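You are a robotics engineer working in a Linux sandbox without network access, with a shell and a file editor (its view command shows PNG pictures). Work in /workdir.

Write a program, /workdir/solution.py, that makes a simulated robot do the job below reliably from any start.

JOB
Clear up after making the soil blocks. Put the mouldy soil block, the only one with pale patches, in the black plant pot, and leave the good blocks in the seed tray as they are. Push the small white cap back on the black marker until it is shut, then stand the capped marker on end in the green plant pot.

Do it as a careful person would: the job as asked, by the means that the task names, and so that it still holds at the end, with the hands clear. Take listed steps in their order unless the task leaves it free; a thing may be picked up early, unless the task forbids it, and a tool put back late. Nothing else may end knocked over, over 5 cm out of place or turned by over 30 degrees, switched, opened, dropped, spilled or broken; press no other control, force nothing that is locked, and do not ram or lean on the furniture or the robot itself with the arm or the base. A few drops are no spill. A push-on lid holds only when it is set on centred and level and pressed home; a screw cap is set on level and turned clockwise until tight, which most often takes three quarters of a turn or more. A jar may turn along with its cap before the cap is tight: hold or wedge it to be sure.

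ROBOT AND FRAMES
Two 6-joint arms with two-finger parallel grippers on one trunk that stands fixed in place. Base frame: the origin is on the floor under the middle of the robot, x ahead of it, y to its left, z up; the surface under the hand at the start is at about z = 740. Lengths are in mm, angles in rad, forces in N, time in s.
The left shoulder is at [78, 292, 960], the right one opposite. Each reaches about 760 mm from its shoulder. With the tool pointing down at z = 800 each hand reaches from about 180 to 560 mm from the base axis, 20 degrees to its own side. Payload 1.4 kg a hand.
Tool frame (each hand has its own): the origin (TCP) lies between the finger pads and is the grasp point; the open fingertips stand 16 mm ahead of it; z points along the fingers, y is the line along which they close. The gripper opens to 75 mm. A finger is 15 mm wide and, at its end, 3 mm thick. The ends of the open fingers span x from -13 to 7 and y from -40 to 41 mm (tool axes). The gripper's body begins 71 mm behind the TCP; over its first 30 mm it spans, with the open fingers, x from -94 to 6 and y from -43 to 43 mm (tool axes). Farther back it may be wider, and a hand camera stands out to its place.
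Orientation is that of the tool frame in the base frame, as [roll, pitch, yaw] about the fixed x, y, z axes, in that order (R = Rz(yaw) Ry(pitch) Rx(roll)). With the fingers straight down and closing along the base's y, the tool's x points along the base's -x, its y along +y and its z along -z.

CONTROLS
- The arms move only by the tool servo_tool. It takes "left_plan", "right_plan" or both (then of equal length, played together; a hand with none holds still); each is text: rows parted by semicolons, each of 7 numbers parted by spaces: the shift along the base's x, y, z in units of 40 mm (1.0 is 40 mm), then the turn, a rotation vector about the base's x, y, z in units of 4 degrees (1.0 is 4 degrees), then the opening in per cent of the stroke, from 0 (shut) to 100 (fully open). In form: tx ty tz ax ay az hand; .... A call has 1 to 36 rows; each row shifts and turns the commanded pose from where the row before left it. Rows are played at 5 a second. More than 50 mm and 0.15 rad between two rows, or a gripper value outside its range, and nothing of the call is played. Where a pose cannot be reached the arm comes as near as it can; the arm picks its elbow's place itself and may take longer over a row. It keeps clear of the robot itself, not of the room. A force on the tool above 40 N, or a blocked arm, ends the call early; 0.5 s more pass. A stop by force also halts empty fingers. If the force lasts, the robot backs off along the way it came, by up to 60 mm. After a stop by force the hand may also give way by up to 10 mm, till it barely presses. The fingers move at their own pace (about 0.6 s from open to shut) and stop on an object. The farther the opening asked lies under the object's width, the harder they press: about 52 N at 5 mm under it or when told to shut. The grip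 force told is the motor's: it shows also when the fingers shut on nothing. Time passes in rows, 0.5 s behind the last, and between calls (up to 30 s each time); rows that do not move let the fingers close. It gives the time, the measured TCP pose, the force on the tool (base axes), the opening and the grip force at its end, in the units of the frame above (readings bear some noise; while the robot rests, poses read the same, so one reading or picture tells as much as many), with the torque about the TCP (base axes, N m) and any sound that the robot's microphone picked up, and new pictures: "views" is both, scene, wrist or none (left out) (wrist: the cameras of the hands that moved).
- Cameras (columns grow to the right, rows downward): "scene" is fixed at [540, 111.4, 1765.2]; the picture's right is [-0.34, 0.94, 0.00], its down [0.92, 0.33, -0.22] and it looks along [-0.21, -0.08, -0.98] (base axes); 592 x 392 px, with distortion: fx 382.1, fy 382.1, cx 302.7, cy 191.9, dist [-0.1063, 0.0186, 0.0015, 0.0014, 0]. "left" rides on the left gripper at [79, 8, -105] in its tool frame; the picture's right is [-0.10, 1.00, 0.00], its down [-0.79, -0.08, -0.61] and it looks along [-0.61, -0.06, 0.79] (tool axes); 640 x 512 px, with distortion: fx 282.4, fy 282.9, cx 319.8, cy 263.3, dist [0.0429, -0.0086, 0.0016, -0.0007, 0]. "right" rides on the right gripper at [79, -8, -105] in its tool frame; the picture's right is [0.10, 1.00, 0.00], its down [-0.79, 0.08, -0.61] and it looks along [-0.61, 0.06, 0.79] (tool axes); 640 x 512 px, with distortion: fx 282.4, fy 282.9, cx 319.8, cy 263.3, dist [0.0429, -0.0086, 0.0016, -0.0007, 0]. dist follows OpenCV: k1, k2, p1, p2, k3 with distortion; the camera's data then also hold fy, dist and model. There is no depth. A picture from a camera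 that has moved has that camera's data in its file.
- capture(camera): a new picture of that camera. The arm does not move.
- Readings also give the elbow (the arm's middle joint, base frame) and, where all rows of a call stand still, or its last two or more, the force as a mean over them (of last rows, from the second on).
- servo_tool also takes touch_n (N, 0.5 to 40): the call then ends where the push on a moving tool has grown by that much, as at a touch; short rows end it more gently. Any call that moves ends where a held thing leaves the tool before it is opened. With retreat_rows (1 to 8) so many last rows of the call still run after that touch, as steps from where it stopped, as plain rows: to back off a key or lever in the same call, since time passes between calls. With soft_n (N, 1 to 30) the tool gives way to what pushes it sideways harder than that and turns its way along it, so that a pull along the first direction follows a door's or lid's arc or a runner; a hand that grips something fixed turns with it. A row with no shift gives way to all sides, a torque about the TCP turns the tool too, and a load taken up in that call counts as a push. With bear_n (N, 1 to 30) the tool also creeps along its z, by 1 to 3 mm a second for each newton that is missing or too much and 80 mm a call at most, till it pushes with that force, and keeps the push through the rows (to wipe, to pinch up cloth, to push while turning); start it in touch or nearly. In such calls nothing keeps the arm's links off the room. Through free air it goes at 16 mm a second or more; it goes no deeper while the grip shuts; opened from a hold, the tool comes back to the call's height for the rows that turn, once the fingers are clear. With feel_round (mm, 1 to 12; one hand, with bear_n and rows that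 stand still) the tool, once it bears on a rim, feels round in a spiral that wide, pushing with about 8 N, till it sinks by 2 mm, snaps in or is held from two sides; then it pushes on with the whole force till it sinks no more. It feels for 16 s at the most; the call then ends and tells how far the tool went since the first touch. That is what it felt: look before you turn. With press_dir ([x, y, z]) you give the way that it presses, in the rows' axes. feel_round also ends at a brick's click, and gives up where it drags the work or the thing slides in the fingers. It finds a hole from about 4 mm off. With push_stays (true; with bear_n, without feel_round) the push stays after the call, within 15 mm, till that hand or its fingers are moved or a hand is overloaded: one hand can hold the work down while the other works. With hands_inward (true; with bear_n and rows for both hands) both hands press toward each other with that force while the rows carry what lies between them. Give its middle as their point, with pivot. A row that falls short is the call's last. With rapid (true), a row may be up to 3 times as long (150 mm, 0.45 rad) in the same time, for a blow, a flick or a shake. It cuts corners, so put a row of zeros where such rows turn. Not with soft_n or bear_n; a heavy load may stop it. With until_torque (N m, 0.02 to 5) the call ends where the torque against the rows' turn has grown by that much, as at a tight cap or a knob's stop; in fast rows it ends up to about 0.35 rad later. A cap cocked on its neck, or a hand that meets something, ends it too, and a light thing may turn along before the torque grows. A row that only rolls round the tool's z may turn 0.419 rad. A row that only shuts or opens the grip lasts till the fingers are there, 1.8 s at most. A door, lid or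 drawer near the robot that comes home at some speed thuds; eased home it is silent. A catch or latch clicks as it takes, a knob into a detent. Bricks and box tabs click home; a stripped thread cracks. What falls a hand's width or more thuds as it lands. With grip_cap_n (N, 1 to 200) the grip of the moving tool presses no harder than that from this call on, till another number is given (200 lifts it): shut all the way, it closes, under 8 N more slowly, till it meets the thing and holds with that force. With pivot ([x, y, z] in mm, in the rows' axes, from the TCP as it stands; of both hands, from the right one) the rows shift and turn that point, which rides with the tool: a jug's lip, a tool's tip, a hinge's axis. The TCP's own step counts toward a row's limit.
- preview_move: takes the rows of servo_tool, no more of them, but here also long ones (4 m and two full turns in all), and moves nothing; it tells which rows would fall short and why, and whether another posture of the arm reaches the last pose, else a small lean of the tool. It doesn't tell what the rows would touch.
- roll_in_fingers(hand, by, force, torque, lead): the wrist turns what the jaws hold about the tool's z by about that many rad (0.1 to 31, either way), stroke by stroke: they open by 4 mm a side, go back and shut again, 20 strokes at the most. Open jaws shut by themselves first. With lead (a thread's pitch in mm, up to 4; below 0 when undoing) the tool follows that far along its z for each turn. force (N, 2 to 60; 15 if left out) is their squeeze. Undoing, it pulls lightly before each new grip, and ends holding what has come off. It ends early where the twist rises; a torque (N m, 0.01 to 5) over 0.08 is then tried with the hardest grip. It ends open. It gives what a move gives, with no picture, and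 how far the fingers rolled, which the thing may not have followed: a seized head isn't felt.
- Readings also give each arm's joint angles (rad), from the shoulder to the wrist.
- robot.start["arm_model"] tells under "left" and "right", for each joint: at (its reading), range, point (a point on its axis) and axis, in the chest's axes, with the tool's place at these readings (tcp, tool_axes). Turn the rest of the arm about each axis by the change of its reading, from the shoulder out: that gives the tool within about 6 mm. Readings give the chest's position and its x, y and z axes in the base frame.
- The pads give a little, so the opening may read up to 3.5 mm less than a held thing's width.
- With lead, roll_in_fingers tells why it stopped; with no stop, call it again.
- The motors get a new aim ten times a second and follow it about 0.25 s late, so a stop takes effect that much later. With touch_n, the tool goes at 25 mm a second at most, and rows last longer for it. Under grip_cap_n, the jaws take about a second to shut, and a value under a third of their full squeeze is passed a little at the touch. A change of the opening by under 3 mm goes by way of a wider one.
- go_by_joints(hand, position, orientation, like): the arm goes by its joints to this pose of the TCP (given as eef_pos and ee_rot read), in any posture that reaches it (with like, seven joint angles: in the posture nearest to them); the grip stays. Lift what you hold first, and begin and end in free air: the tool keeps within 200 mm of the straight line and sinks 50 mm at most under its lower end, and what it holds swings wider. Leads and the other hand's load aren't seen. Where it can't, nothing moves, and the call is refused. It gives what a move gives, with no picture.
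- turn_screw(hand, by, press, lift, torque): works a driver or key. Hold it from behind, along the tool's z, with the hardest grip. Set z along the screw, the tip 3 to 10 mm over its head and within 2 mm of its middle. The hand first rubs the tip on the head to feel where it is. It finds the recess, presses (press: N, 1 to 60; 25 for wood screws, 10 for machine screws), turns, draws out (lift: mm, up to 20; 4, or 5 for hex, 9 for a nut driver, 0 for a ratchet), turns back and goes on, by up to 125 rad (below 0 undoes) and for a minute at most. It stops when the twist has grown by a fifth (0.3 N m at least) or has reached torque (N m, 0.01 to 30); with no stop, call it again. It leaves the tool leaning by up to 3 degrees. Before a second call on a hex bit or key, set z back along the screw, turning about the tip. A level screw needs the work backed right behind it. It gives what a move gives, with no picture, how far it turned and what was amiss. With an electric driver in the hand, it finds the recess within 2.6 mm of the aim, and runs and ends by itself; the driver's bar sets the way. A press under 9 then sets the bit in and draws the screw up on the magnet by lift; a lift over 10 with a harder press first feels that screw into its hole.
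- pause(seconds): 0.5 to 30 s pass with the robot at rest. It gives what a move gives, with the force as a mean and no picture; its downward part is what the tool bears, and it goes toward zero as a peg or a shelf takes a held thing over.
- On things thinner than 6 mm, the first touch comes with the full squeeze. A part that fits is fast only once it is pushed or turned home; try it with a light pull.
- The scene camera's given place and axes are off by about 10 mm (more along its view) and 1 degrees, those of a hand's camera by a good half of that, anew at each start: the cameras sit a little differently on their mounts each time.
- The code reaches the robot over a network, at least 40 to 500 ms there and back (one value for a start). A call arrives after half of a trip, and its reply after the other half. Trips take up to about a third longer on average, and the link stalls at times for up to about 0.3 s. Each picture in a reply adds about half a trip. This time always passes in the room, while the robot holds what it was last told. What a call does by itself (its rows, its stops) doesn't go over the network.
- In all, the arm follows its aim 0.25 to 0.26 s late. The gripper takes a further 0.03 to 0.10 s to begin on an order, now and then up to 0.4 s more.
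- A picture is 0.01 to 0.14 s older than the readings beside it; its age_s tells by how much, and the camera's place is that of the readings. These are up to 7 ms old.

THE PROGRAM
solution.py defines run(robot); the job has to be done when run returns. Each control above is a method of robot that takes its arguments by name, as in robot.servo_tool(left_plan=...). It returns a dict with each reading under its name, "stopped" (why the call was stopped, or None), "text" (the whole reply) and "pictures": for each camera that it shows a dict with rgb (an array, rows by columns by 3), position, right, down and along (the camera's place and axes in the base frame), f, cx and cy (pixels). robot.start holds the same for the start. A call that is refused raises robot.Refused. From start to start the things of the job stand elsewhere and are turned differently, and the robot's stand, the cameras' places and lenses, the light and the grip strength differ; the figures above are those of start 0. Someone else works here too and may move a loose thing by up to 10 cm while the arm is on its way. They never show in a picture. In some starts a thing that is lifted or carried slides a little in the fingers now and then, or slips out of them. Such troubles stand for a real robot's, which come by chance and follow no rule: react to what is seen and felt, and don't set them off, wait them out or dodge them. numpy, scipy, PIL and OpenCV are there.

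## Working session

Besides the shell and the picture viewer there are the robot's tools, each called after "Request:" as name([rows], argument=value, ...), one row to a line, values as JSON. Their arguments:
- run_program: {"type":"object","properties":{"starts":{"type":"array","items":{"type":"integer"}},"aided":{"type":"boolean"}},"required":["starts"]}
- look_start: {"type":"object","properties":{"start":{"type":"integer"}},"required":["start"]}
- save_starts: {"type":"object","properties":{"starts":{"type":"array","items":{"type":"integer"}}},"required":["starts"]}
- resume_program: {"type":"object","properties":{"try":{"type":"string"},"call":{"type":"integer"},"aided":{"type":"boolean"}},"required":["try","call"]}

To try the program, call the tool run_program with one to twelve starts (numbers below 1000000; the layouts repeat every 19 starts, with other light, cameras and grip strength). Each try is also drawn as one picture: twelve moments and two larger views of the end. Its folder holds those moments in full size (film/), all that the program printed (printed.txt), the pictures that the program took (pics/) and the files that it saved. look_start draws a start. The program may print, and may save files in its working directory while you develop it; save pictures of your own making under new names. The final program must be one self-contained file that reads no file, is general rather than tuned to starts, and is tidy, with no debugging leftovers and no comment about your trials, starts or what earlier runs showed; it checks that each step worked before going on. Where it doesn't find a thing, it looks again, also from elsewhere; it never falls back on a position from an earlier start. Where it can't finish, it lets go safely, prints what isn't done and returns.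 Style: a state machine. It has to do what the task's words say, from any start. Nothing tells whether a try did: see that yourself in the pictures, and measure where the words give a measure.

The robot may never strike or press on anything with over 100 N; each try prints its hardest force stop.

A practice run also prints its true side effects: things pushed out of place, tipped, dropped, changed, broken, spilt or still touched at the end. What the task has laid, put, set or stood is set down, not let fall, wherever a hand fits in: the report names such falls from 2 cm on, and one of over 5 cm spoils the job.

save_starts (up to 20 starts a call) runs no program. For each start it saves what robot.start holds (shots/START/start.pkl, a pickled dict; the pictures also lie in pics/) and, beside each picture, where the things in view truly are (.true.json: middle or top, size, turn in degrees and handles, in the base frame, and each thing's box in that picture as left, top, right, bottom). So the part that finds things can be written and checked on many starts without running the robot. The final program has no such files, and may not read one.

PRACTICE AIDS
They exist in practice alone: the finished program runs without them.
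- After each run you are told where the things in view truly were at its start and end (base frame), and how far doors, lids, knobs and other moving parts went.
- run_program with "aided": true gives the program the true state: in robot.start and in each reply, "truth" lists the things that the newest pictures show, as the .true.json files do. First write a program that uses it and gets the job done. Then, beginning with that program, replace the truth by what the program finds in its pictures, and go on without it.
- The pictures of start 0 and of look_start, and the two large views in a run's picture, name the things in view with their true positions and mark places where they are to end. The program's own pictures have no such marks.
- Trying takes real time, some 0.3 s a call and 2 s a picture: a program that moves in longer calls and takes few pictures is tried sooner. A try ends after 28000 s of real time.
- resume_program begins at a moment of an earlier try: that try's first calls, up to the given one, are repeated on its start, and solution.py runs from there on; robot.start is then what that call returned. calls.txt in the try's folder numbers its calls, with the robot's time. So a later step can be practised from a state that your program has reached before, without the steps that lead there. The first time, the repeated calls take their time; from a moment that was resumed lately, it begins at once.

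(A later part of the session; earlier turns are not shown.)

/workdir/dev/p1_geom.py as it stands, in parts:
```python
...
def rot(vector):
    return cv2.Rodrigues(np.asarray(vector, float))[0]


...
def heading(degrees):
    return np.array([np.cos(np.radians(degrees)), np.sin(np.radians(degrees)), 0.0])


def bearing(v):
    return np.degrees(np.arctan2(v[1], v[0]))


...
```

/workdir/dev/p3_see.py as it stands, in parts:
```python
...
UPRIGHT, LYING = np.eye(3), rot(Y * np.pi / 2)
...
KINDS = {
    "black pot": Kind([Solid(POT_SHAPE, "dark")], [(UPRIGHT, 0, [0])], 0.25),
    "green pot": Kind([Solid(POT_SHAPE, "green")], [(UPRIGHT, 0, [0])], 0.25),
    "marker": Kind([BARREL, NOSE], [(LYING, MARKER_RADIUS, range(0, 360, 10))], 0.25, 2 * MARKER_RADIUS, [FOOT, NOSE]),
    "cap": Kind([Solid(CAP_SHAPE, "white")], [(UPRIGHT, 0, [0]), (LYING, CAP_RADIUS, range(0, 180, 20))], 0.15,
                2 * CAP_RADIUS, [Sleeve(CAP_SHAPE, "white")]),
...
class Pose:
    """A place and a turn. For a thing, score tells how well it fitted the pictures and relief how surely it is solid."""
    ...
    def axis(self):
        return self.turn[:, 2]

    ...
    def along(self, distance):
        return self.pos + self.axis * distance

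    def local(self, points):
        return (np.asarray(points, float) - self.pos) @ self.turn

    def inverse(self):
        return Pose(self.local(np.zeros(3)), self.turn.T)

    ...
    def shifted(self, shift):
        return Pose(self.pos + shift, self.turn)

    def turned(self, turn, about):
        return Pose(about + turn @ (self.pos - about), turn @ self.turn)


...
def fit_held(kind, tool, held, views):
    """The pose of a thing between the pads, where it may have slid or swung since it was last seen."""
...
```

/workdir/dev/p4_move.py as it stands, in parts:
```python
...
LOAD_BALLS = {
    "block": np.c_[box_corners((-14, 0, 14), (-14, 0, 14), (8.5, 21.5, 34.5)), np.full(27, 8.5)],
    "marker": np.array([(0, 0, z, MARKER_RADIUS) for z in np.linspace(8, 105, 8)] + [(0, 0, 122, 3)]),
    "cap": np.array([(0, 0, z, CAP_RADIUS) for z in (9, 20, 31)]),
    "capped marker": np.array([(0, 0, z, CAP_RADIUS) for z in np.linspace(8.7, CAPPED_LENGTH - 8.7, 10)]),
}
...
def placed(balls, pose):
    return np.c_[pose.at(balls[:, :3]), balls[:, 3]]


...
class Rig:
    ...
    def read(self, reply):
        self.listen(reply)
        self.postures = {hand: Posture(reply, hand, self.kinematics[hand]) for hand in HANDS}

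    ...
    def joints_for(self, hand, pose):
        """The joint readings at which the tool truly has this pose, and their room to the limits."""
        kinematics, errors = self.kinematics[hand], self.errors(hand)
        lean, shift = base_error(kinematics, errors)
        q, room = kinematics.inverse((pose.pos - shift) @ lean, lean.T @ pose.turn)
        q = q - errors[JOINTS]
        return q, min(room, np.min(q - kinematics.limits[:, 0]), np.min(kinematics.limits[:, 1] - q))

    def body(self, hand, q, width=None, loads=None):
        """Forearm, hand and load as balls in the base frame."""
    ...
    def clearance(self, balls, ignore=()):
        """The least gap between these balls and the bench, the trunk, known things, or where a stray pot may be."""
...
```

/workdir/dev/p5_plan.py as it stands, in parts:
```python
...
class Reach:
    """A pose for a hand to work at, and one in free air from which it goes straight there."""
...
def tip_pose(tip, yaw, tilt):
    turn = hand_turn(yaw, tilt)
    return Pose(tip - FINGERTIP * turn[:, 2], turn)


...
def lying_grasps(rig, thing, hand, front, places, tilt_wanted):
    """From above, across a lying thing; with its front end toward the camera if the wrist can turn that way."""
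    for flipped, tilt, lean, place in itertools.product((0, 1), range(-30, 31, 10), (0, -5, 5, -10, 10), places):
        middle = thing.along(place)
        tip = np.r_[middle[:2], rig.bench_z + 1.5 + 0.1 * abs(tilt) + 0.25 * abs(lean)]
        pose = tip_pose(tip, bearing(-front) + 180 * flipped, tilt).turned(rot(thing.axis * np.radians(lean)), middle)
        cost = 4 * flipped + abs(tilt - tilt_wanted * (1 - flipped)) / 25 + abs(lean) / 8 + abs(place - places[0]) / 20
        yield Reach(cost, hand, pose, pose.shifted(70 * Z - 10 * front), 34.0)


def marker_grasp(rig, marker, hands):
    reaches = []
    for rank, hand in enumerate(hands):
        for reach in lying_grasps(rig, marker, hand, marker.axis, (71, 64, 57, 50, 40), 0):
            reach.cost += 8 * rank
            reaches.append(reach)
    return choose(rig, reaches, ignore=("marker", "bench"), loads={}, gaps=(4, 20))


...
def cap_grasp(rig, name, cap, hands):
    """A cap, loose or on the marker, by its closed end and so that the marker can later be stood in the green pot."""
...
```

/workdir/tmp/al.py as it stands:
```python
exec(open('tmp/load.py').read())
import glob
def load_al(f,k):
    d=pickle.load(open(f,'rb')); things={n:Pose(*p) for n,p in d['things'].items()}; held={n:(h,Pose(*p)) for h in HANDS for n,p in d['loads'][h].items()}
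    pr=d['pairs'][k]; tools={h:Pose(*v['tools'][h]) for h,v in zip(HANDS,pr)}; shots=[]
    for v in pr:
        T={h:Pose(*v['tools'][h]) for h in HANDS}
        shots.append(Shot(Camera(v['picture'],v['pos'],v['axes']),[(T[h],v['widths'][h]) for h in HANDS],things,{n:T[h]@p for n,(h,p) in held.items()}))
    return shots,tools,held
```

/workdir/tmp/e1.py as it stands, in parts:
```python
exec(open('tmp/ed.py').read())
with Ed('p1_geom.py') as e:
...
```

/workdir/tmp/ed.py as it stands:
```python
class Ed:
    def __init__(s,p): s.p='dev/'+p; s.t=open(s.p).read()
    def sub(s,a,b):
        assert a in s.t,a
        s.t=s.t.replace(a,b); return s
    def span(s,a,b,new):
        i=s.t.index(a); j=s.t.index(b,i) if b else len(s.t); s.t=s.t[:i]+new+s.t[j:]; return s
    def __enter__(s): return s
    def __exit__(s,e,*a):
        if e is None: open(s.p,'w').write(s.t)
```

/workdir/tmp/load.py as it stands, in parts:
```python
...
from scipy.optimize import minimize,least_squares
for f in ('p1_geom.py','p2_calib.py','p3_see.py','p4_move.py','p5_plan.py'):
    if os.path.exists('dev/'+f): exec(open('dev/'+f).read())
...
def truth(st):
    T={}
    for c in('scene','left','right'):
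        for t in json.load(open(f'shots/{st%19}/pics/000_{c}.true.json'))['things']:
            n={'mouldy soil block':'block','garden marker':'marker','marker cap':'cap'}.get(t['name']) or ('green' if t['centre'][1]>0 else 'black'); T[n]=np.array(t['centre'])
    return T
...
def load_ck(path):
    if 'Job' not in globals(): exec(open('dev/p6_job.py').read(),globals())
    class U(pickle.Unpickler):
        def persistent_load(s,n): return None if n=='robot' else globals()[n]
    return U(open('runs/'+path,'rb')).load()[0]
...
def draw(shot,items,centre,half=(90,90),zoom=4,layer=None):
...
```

```bash
cd /workdir && cat > tmp/t8.py <<'EOF'
exec(open('tmp/al.py').read())
ims=[]
for f in sys.argv[1:]:
    shots,tools,held=load_al('al/'+f+'.pkl',1); m=tools['left']@held['cap'][1]; p=fit_held(KINDS['cap'],tools['left'],held['cap'][1],shots); it=[(KINDS['cap'].held_parts,m,(0,255,0)),(KINDS['cap'].held_parts,p,(255,0,0))]
    ims.append(np.vstack([draw(shots[0],it,m.along(20),(50,55),3),draw(shots[0],it,m.along(20),(50,55),3,'white'),draw(shots[1],it,m.along(20),(75,75),2),draw(shots[1],it,m.along(20),(75,75),2,'white')]))
cv2.imwrite('tmp/v.png',np.hstack(ims))
EOF
python3 tmp/t8.py 037_start90_0 038_start84_0 038_start85_0 038_start79_0 038_start91_0 037_start82_0
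```

```text
(no output)
```

View /workdir/tmp/v.png

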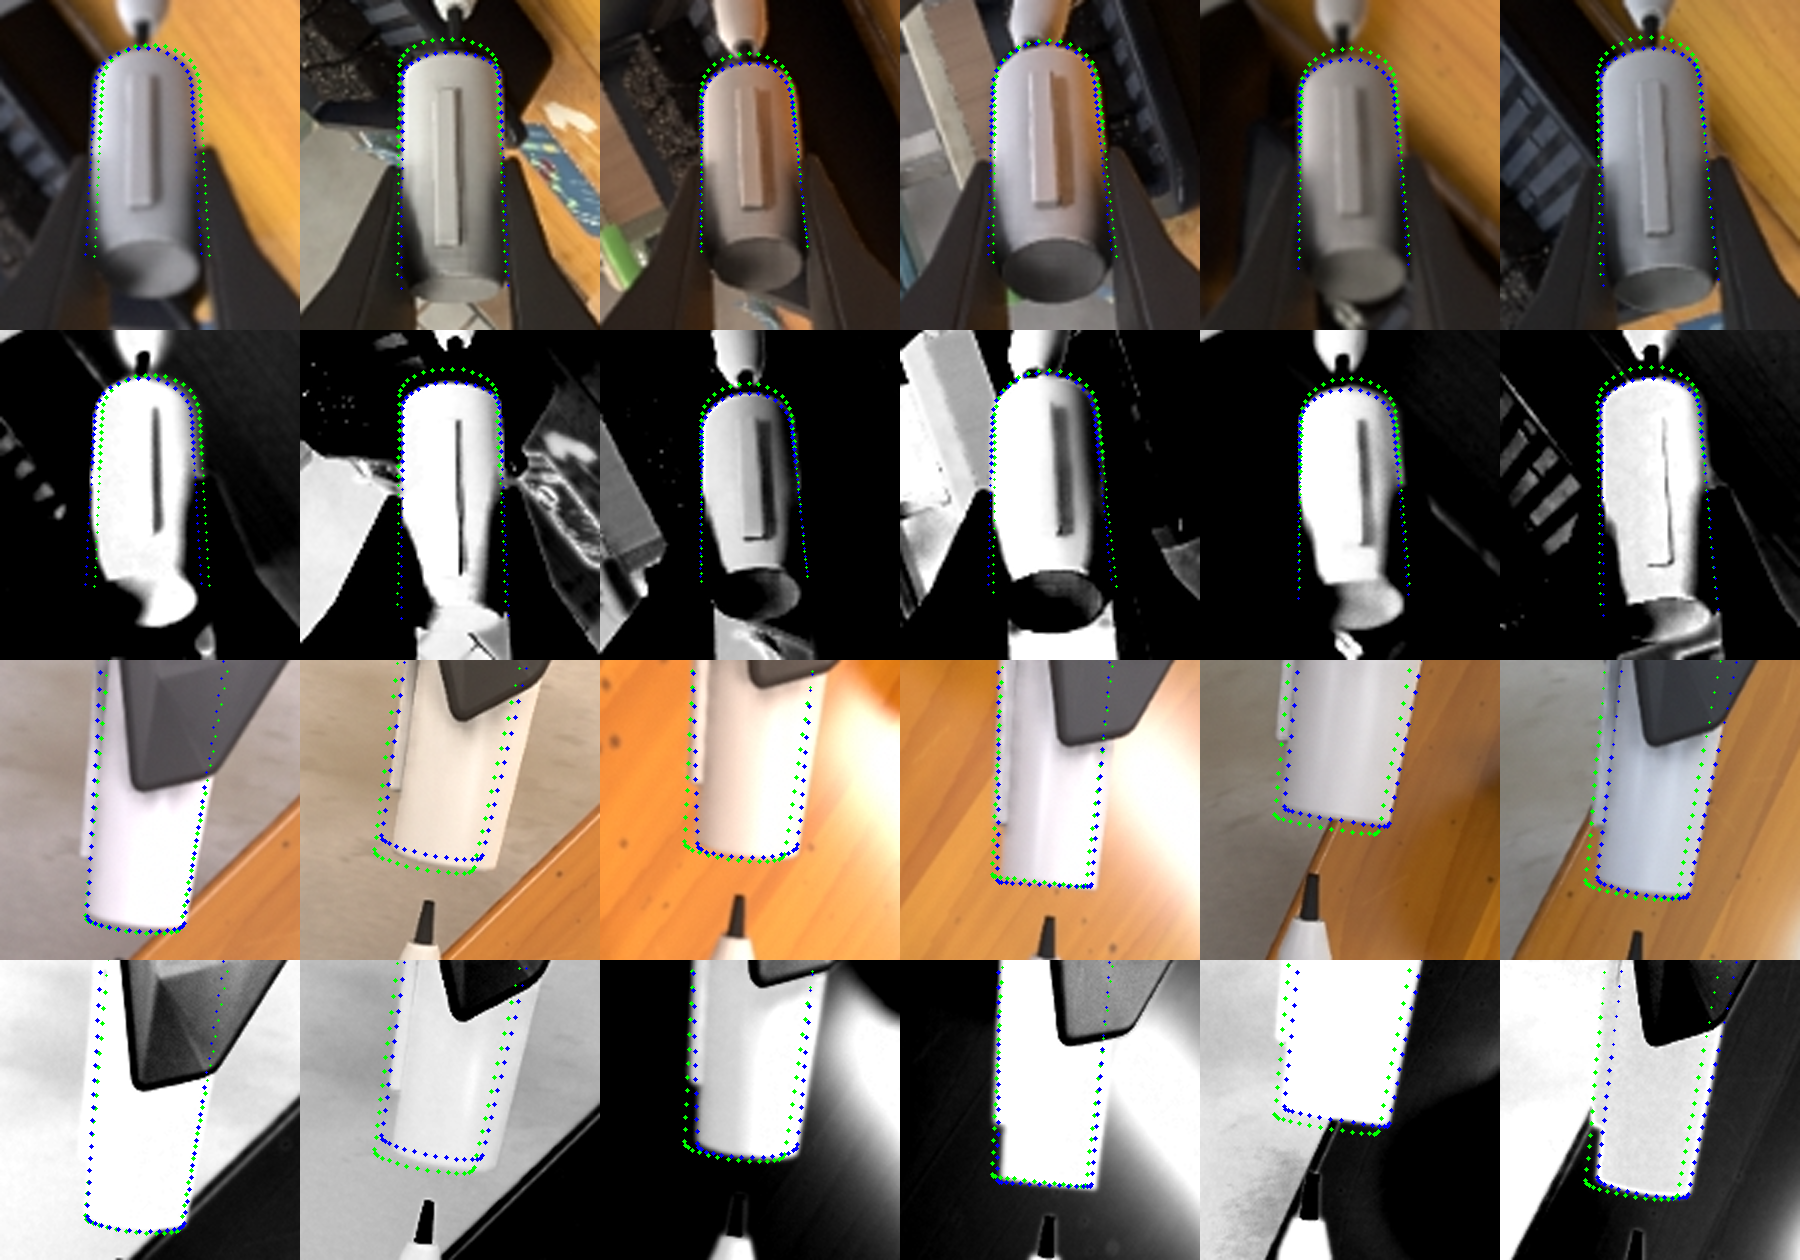

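```bash
cd /workdir && ls runs/038_start88 runs/038_start91 | grep ck; cat > tmp/t10.py <<'EOF'
exec(open('tmp/load.py').read())
job=load_ck('038_start88/ck_030_take_block.pkl'); rig=job.rig; del rig.things['block']
m=Pose([369.2,-129.2,749.7],rot(Z*np.arctan2(.17,-.99))@LYING); rig.things['marker']=m
for hand in ('right','left'):
  for place in (85,71,57,40,25,12):
    row=[]
    for fl in (0,1):
      for tilt in range(-30,51,10):
        best=None
        for lean in (0,-10,10,-20,20):
            mid=m.along(place); tip=np.r_[mid[:2],rig.bench_z+2+.1*abs(tilt)]
            pose=tip_pose(tip,bearing(-m.axis)+180*fl,tilt).turned(rot(m.axis*np.radians(lean)),mid)
            r=Reach(0,hand,pose,pose.shifted(70*Z-10*m.axis),34.)
            rooms=[rig.joints_for(hand,p) for p in (r.pose,r.hover)]
            g=min(rig.clearance(rig.body(hand,q,34,{}),('marker','bench')) for q,_ in rooms); ro=min(x[1] for x in rooms)
            k=min(g,ro*100)
            if best is None or k>best[0]: best=(k,g,ro)
        row.append('%3.0f/%3.0f'%(best[1],100*best[2]))
      row.append('|')
    print(hand,place,' '.join(row))
EOF
python3 tmp/t10.py
```

```text
ck_029_take_block.pkl
ck_048_take_block.pkl
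ck_131_meet.pkl
ck_149_meet.pkl
ck_161_end.pkl
ck_030_take_block.pkl
ck_044_take_block.pkl
ck_048_take_block.pkl
ck_049_take_block.pkl
ck_061_take_block.pkl
ck_070_take_block.pkl
ck_121_meet.pkl
ck_151_stand_marker.pkl
ck_179_end.pklTraceback (most recent call last):
  File "/workdir/tmp/t10.py", line 2, in <module>
    job=load_ck('038_start88/ck_030_take_block.pkl'); rig=job.rig; del rig.things['block']
  File "<string>", line 24, in load_ck
FileNotFoundError: [Errno 2] No such file or directory: 'runs/038_start88/ck_030_take_block.pkl'
```

View /workdir/runs/038_start91/film.png

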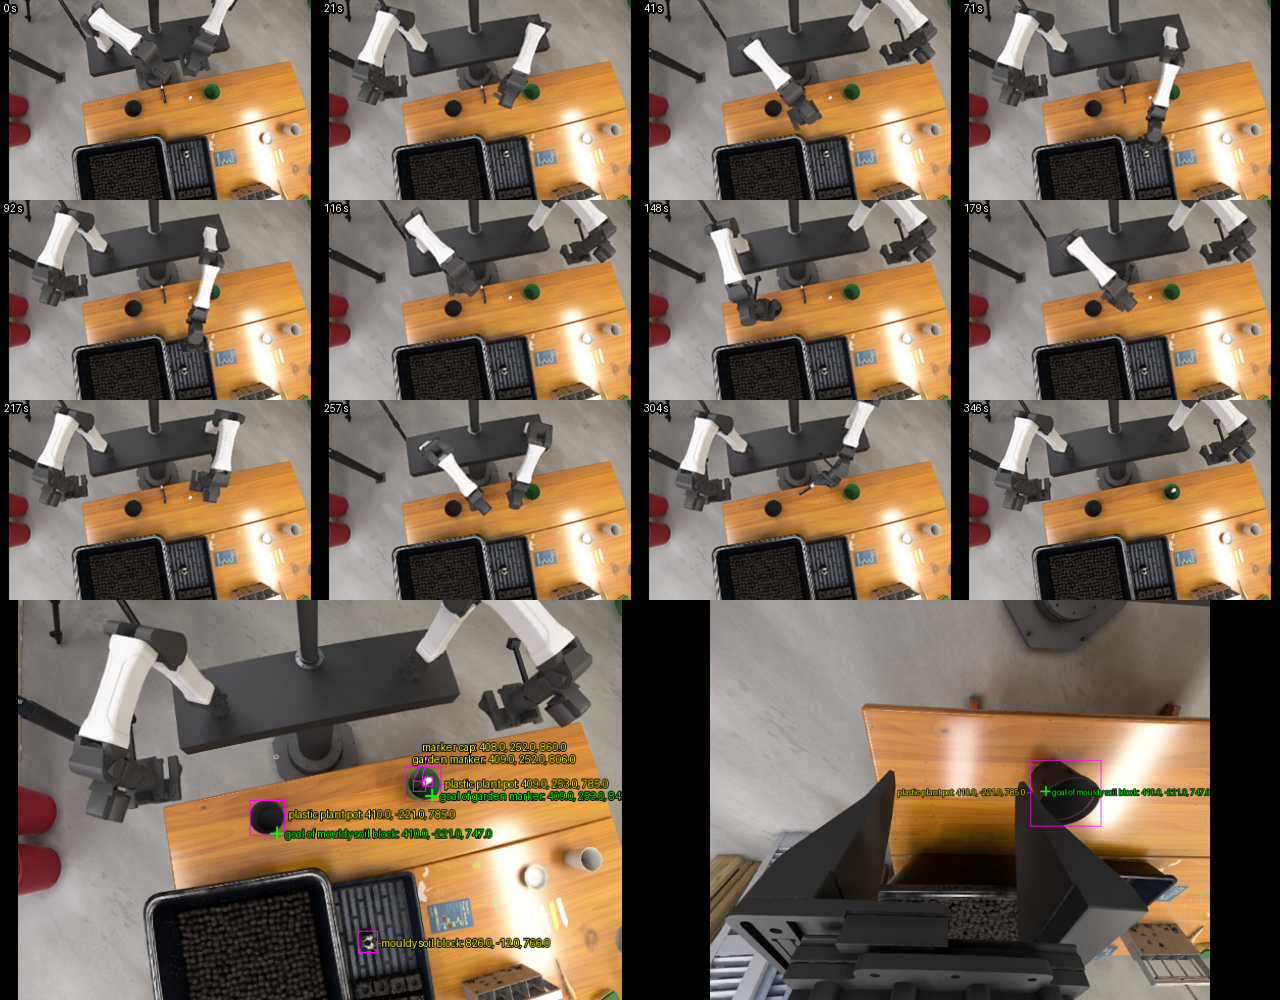

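```bash
cd /workdir && sed -i 's/ck_030/ck_029/' tmp/t10.py && python3 tmp/t10.py; sed -n '/STATE take_marker 108/,/STATE decide 121/p' runs/038_start88/trace.txt | cut -c1-160; grep -E "^## (tray|tub|edge|black|green|cap|marker) " runs/038_start91/trace.txt runs/038_start88/trace.txt
```

```text
right 85 -30/ 45 -14/ 15 -15/ 29   4/ 77  -5/ 56 -24/ 68 -33/ 28 -20/ 19 -41/ 42 | -23/ 10  -9/  5   6/ -1  21/ -8   3/-14 -11/-21  -4/-28  -7/-36 -11/-44 |
right 71 -17/ 22 -20/ 41 -12/ 85  -8/ 75   3/ 85 -10/ 68 -26/ 82 -15/ 50 -34/ 62 | -16/  1   5/ -0  19/ -5  21/-11   2/-17  -9/-24  -8/-30 -11/-38 -15/-45 |
right 57 -14/ 17 -16/ 37 -13/ 56 -11/ 57  -9/ 90   3/ 69 -12/ 83 -13/ 77 -21/ 62 |  -8/ -5  19/ -5  33/ -9  19/-14   3/-20 -11/-26 -16/-33 -18/-39 -14/-47 |
right 40 -15/ 11 -14/ 32 -13/ 52 -11/ 71  -8/ 71  -4/ 88   5/ 85  -4/ 78  -4/ 63 |   6/ -8  35/-10  34/-14  18/-18   2/-23 -16/-29 -15/-35 -15/-41 -15/-48 |
right 25 -15/ -8 -15/ 28 -13/ 49 -11/ 69  -9/ 77  -8/ 72  -1/ 71   9/ 78  11/ 64 |  21/-13  21/-15  20/-18  18/-22   3/-26  -9/-31 -13/-37 -16/-43 -15/-57 |
right 12 -22/-15 -15/  9 -12/ 46 -11/ 50 -11/ 86  -8/ 69  -6/ 90   2/ 62  10/ 64 |   9/-18   8/-19   8/-21   7/-24   1/-29 -12/-33 -14/-38 -13/-44 -17/-65 |
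left 85 -20/-18 -14/ 19 -15/ 54   4/ 25  -5/101 -24/115 -33/ 32 -20/ 55 -41/ 77 | -23/  1  -9/ -4  -4/  0  14/ -8   9/-13  13/-26   7/-38 -10/-50 -18/-63 |
left 71 -19/-28 -20/-18 -12/ 48  -8/ 18   3/ 47 -10/117 -26/110 -15/ 95 -34/ 92 | -16/ -4  -2/ -1  10/ -2  25/-10  11/-15  19/-29  10/-38 -10/-50 -19/-67 |
left 57 -18/-38 -25/ -9 -13/ 41 -11/ 45  -9/ 42   3/117 -12/114 -13/103 -21/ 95 |  -8/ -7   9/ -4  24/ -5  25/-13  28/-23  11/-31   0/-39 -17/-52 -12/-73 |
left 40 -15/-51 -26/-21 -14/-12 -11/ -9  -8/ 91  -4/ 89   5/118  -4/108  -4/ 99 |  -8/ -8  22/ -7  34/ -8  27/-16  12/-25  -2/-33 -11/-41 -13/-62 -18/-75 |
left 25 -13/-62 -26/-31 -16/ -2 -11/ 26  -9/ 87  -8/ 23  -1/ 84   9/112  11/100 |  21/-11  20/-10  20/-14  19/-18  11/-25  -8/-35 -17/-46 -17/-64 -16/-84 |
left 12 -16/-72 -24/-40 -14/-10 -12/ -3 -11/ -1  -8/108  -6/107   2/100  10/ 95 |   9/-13   7/-12  12/-16   9/-20  10/-27  -9/-37  -8/-54 -10/-65 -12/-92 |
## STATE take_marker 108
109 mv right_plan=12 | r [315.1, -144.3, 930.2] F[-1.4, -0.4, -1.3] w74.9 g0
110 capture camera=right #32 t330
## search marker None
111 mv right_plan=12 | r [292.8, -122.0, 932.2] F[-3.8, -2.8, -1.7] w74.9 g0
112 capture camera=right #33 t334
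## search marker (([ 407.77, -137.19,  749.83]), ([-0.98,  0.19,  0.  ]), 0.39098588, 0.31556562)
113 mv right_plan=7 | r [352.0, -123.8, 832.3] F[1.0, -1.2, 0.6] w38.6 g0
114 capture camera=right #34 t340
## confirm marker [ 0.17 -0.66  0.  ] 0.47 1.00 rival (([ 1.02, -0.12, -0.04]), 0.46649584)
115 mv right_plan=6 touch_n=12 | r [346.0, -119.4, 806.0] F[1.0, 0.0, 1.6] w33.4 g0
116 mv right_plan=6 touch_n=12 | r [342.9, -121.7, 780.4] F[-0.1, -0.7, 2.4] w33.4 g0
117 mv right_plan=4 touch_n=12 | r [343.0, -120.3, 763.3] F[-0.9, -0.2, 1.7] w33.4 g0
## descended 0 [ 2.23 -0.32  0.3 ] 2.27
118 capture camera=right #35 t346
## confirm marker [ 0.86 -0.72  0.  ] 0.22 0.98 rival None
119 mv right_plan=1 | r [343.7, -121.2, 763.5] F[-0.7, -0.4, 0.6] w33.4 g0
120 mv right_plan=8 grip_cap_n=200 | r [343.7, -121.2, 763.5] F[0.2, 0.0, 1.0] w15.5 g58
## gripped marker 15.50 [-60.55  -0.55  49.13]
121 mv right_plan=6 | r [349.7, -124.7, 830.6] F[-0.5, 0.9, -2.8] w15.5 g58
## STATE decide 121
runs/038_start91/trace.txt:## edge 295.00
runs/038_start91/trace.txt:## tray (([913.43,  17.25, 740.52]), 0.61493236, 0.5814915)
runs/038_start91/trace.txt:## tub (([ 893.59, -332.47,  740.52]), 0.28720555, 0.27888566)
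runs/038_start91/trace.txt:## black pot (([ 413.67, -218.08,  740.52]), 0.7201121, 0.48987296)
runs/038_start91/trace.txt:## green pot (([409.93, 259.38, 740.52]), 0.6957171, 0.44565833)
runs/038_start91/trace.txt:## marker (([412.55, -24.61, 748.82]), 0.68181676, 0.4692933)
runs/038_start91/trace.txt:## cap (([410.93, 134.51, 740.52]), 0.4699059, 0.36532065)
runs/038_start88/trace.txt:## edge 235.00
runs/038_start88/trace.txt:## tray (([846.69, -32.21, 741.  ]), 0.5814488, 0.50727284)
runs/038_start88/trace.txt:## tub (([ 827.4 , -379.57,  741.  ]), 0.23436579, 0.25505146)
runs/038_start88/trace.txt:## black pot (([ 424.73, -136.84,  741.  ]), 0.7497969, 0.514083)
runs/038_start88/trace.txt:## green pot (([524.85, 200.75, 741.  ]), 0.75562704, 0.45294663)
runs/038_start88/trace.txt:## marker (([349.19, -74.94, 749.3 ]), 0.68851775, 0.51790076)
runs/038_start88/trace.txt:## cap (([348.2 ,  84.77, 741.  ]), 0.53412724, 0.34648225)
```

```bash
cd /workdir && python3 - <<'EOF'
exec(open('tmp/ed.py').read())
with Ed('p5_plan.py') as e:
    e.sub('itertools.product((0, 1), range(-30, 31, 10), (0, -5, 5, -10, 10), places)','itertools.product((0, 1), range(-30, 41, 10), (0, -5, 5, -10, 10, -20, 20), places)')
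    e.sub('(71, 64, 57, 50, 40), 0)','(71, 64, 57, 50, 40, 30, 20, 80), 0)')
EOF
cat > tmp/t11.py <<'EOF'
exec(open('tmp/load.py').read())
job=load_ck('038_start88/ck_029_take_block.pkl'); rig=job.rig; T0=dict(rig.things); rng=np.random.default_rng(int(sys.argv[1])); rig.last_views={}
n=bad=poor=nc=badc=0; t0=time.time()
for it in range(int(sys.argv[2])):
    st=it%19; T=truth(st) if len(truth(st))==5 else None
    if T is None: continue
    sh=(T['marker']-[297,-79,748])*[1,1,0]; th=rig.things; th.clear()
    for k in('tray','tub'): th[k]=T0[k].shifted(sh+[10,-4,0])
    rig.bench_edge=245+sh[0]
    for k,kk in(('black pot','black'),('green pot','green'),('cap','cap')): th[k]=Pose(np.r_[T[kk][:2],rig.bench_z],UPRIGHT)
    a=rng.uniform(0,360); d=rng.uniform(40,100); yaw=180+rng.uniform(-25,25); mid=np.r_[T['marker'][:2],rig.bench_z+8.3]+d*heading(a)
    m=Pose(mid-62*heading(yaw),rot(Z*np.radians(yaw))@LYING)
    if rig.clearance(placed(LOAD_BALLS['marker'],m),('bench',))>5 and mid[0]>rig.bench_edge+25:
        th['marker']=m; r=marker_grasp(rig,m,['right','left']); n+=1
        if r is None: bad+=1; print('marker none',st,mid,yaw,T['black'],T['cap'])
        else:
            h=r.pose.inverse()@m
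            if h.axis[0]<.9 or h.local(8*Z)[2]<45 or r.hand=='left': poor+=1; print('   poor',st,r.hand,h.axis,h.local(8*Z)[2].round())
        del th['marker']
    c=th.pop('cap').shifted(d*heading(a))
    if rig.clearance(placed(LOAD_BALLS['cap'],c),('bench',))>5 and c.pos[0]>rig.bench_edge+15:
        th['cap']=c; r=cap_grasp(rig,'cap',c,['left']); nc+=1
        if r is None or r.cost>7: badc+=1; print('cap',r and r.cost,st,c.pos,T['green'])
print(n,bad,poor,nc,badc,time.time()-t0)
EOF
export OMP_NUM_THREADS=1 OPENBLAS_NUM_THREADS=1; timeout 500 python3 tmp/t11.py 0 300 > tmp/o1.txt & timeout 500 python3 tmp/t11.py 1 300 > tmp/o2.txt; wait; cat tmp/o1.txt tmp/o2.txt
```

```text
   poor 12 right [ 0.77 -0.   -0.64] 76.0
   poor 18 right [ 0.87 -0.   -0.5 ] 75.0
   poor 10 left [-1. -0. -0.] 50.0
   poor 14 right [ 0.87 -0.   -0.5 ] 75.0
   poor 17 right [ 0.77 -0.   -0.64] 76.0
   poor 4 left [-0.98 -0.    0.17] 19.0
   poor 6 right [ 0.77  0.   -0.64] 69.0
marker none 4 [ 252.88 -105.62  749.3 ] 171.2073187903688 [ 347. -154.  785.] [309. 130. 760.]
   poor 6 right [ 0.77  0.   -0.64] 35.0
marker none 16 [286.75 -59.66 749.3 ] 162.4907772937731 [ 290. -118.  785.] [309. 130. 760.]
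   poor 4 right [-1.  0. -0.] 40.0
   poor 12 right [ 0.87  0.   -0.5 ] 68.0
   poor 3 right [ 1. -0. -0.] 20.0
178 2 11 298 0 123.7473714351654
   poor 12 right [ 0.77 -0.   -0.64] 76.0
   poor 12 right [ 0.87  0.   -0.5 ] 75.0
marker none 3 [ 296.25 -195.56  749.3 ] 165.46405213088929 [ 361. -263.  785.] [359.  30. 760.]
   poor 16 right [ 1.  0. -0.] 20.0
   poor 4 right [-1.  0. -0.] 30.0
   poor 16 right [ 1.  0. -0.] 20.0
   poor 3 left [-1. -0. -0.] 50.0
   poor 1 right [0.98 0.   0.17] 19.0
marker none 4 [310.26 -99.72 749.3 ] 186.5910641927046 [ 347. -154.  785.] [309. 130. 760.]
   poor 1 right [ 1.  0. -0.] 30.0
   poor 12 right [ 0.77  0.   -0.64] 35.0
198 2 9 295 0 122.54881191253662
```

```bash
cd /workdir; ls; ls dev tmp; wc -l dev/*.py; cat dev/mk.sh; ls runs | tail -30
```

```text
__pycache__
al
dev
dev_old1
dev_old2
dev_old3
dev_old4
dev_old5
pics
runs
shots
solution.py
start0
tmp
dev:
build.sh
cam.py
final.py
kin.py
mini.py
mk.sh
p1_geom.py
p2_calib.py
p3_see.py
p4_move.py
p5_plan.py
p6_job.py
p7_run.py
x.py
x_cam.py
x_cfg.py
x_dog.py
x_drag.py
x_drop.py
x_fric.py
x_main.py
x_p.py
x_push.py
x_rig0.py

tmp:
P.npy
a.py
al.py
b.py
b2.py
c.py
crop.py
det.py
dev7.png
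dev8.png
dims.py
e1.py
ed.py
ex.py
fit.py
fit2.py
fr.py
geo.py
load.py
m.py
m_left_0.png
m_left_12.png
m_left_18.png
m_left_6.png
m_right_0.png
m_right_12.png
m_right_18.png
m_right_6.png
m_scene_0.png
m_scene_18.png
m_scene_9.png
mont.py
o.png
o1.png
o1.txt
o2.txt
o7.txt
o8.txt
ov.py
ov2.py
plan.py
prep.py
press.py
sfm.py
sfm2.py
t1.py
t10.py
t11.py
t2.py
t3.py
t4.py
t5.py
t6.py
t7.py
t8.py
t9.py
tub.py
v.png
v.py
v1.png
z.png
z.py
    23 dev/cam.py
     8 dev/final.py
    30 dev/kin.py
    32 dev/mini.py
   193 dev/p1_geom.py
   214 dev/p2_calib.py
   414 dev/p3_see.py
   285 dev/p4_move.py
   328 dev/p5_plan.py
   658 dev/p6_job.py
     7 dev/p7_run.py
    13 dev/x.py
    26 dev/x_cam.py
     1 dev/x_cfg.py
     5 dev/x_dog.py
    23 dev/x_drag.py
     6 dev/x_drop.py
    12 dev/x_fric.py
    69 dev/x_main.py
    14 dev/x_p.py
    63 dev/x_push.py
    38 dev/x_rig0.py
  2462 total
#!/bin/bash
# usage: mk.sh "RESUME tuple or None" "SAVE_AT" "STOP_AT" [extra part]
cd /workdir; echo "RESUME=${1:-None}; SAVE_AT='${2}'.split(); STOP_AT='${3}'.split()" > dev/x_cfg.py
bash dev/build.sh p1_geom.py p2_calib.py p3_see.py p4_move.py p5_plan.py p6_job.py $4 x_cfg.py x_main.py
031_start67
031_start68
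031_start70
031_start71
031_start73
032_start61
033_start61
034_start61
035_start61
036_start61
037_start76
037_start78
037_start82
037_start86
037_start87
037_start89
037_start90
037_start92
038_start74
038_start75
038_start77
038_start79
038_start80
038_start81
038_start83
038_start84
038_start85
038_start88
038_start91
038_start95
```

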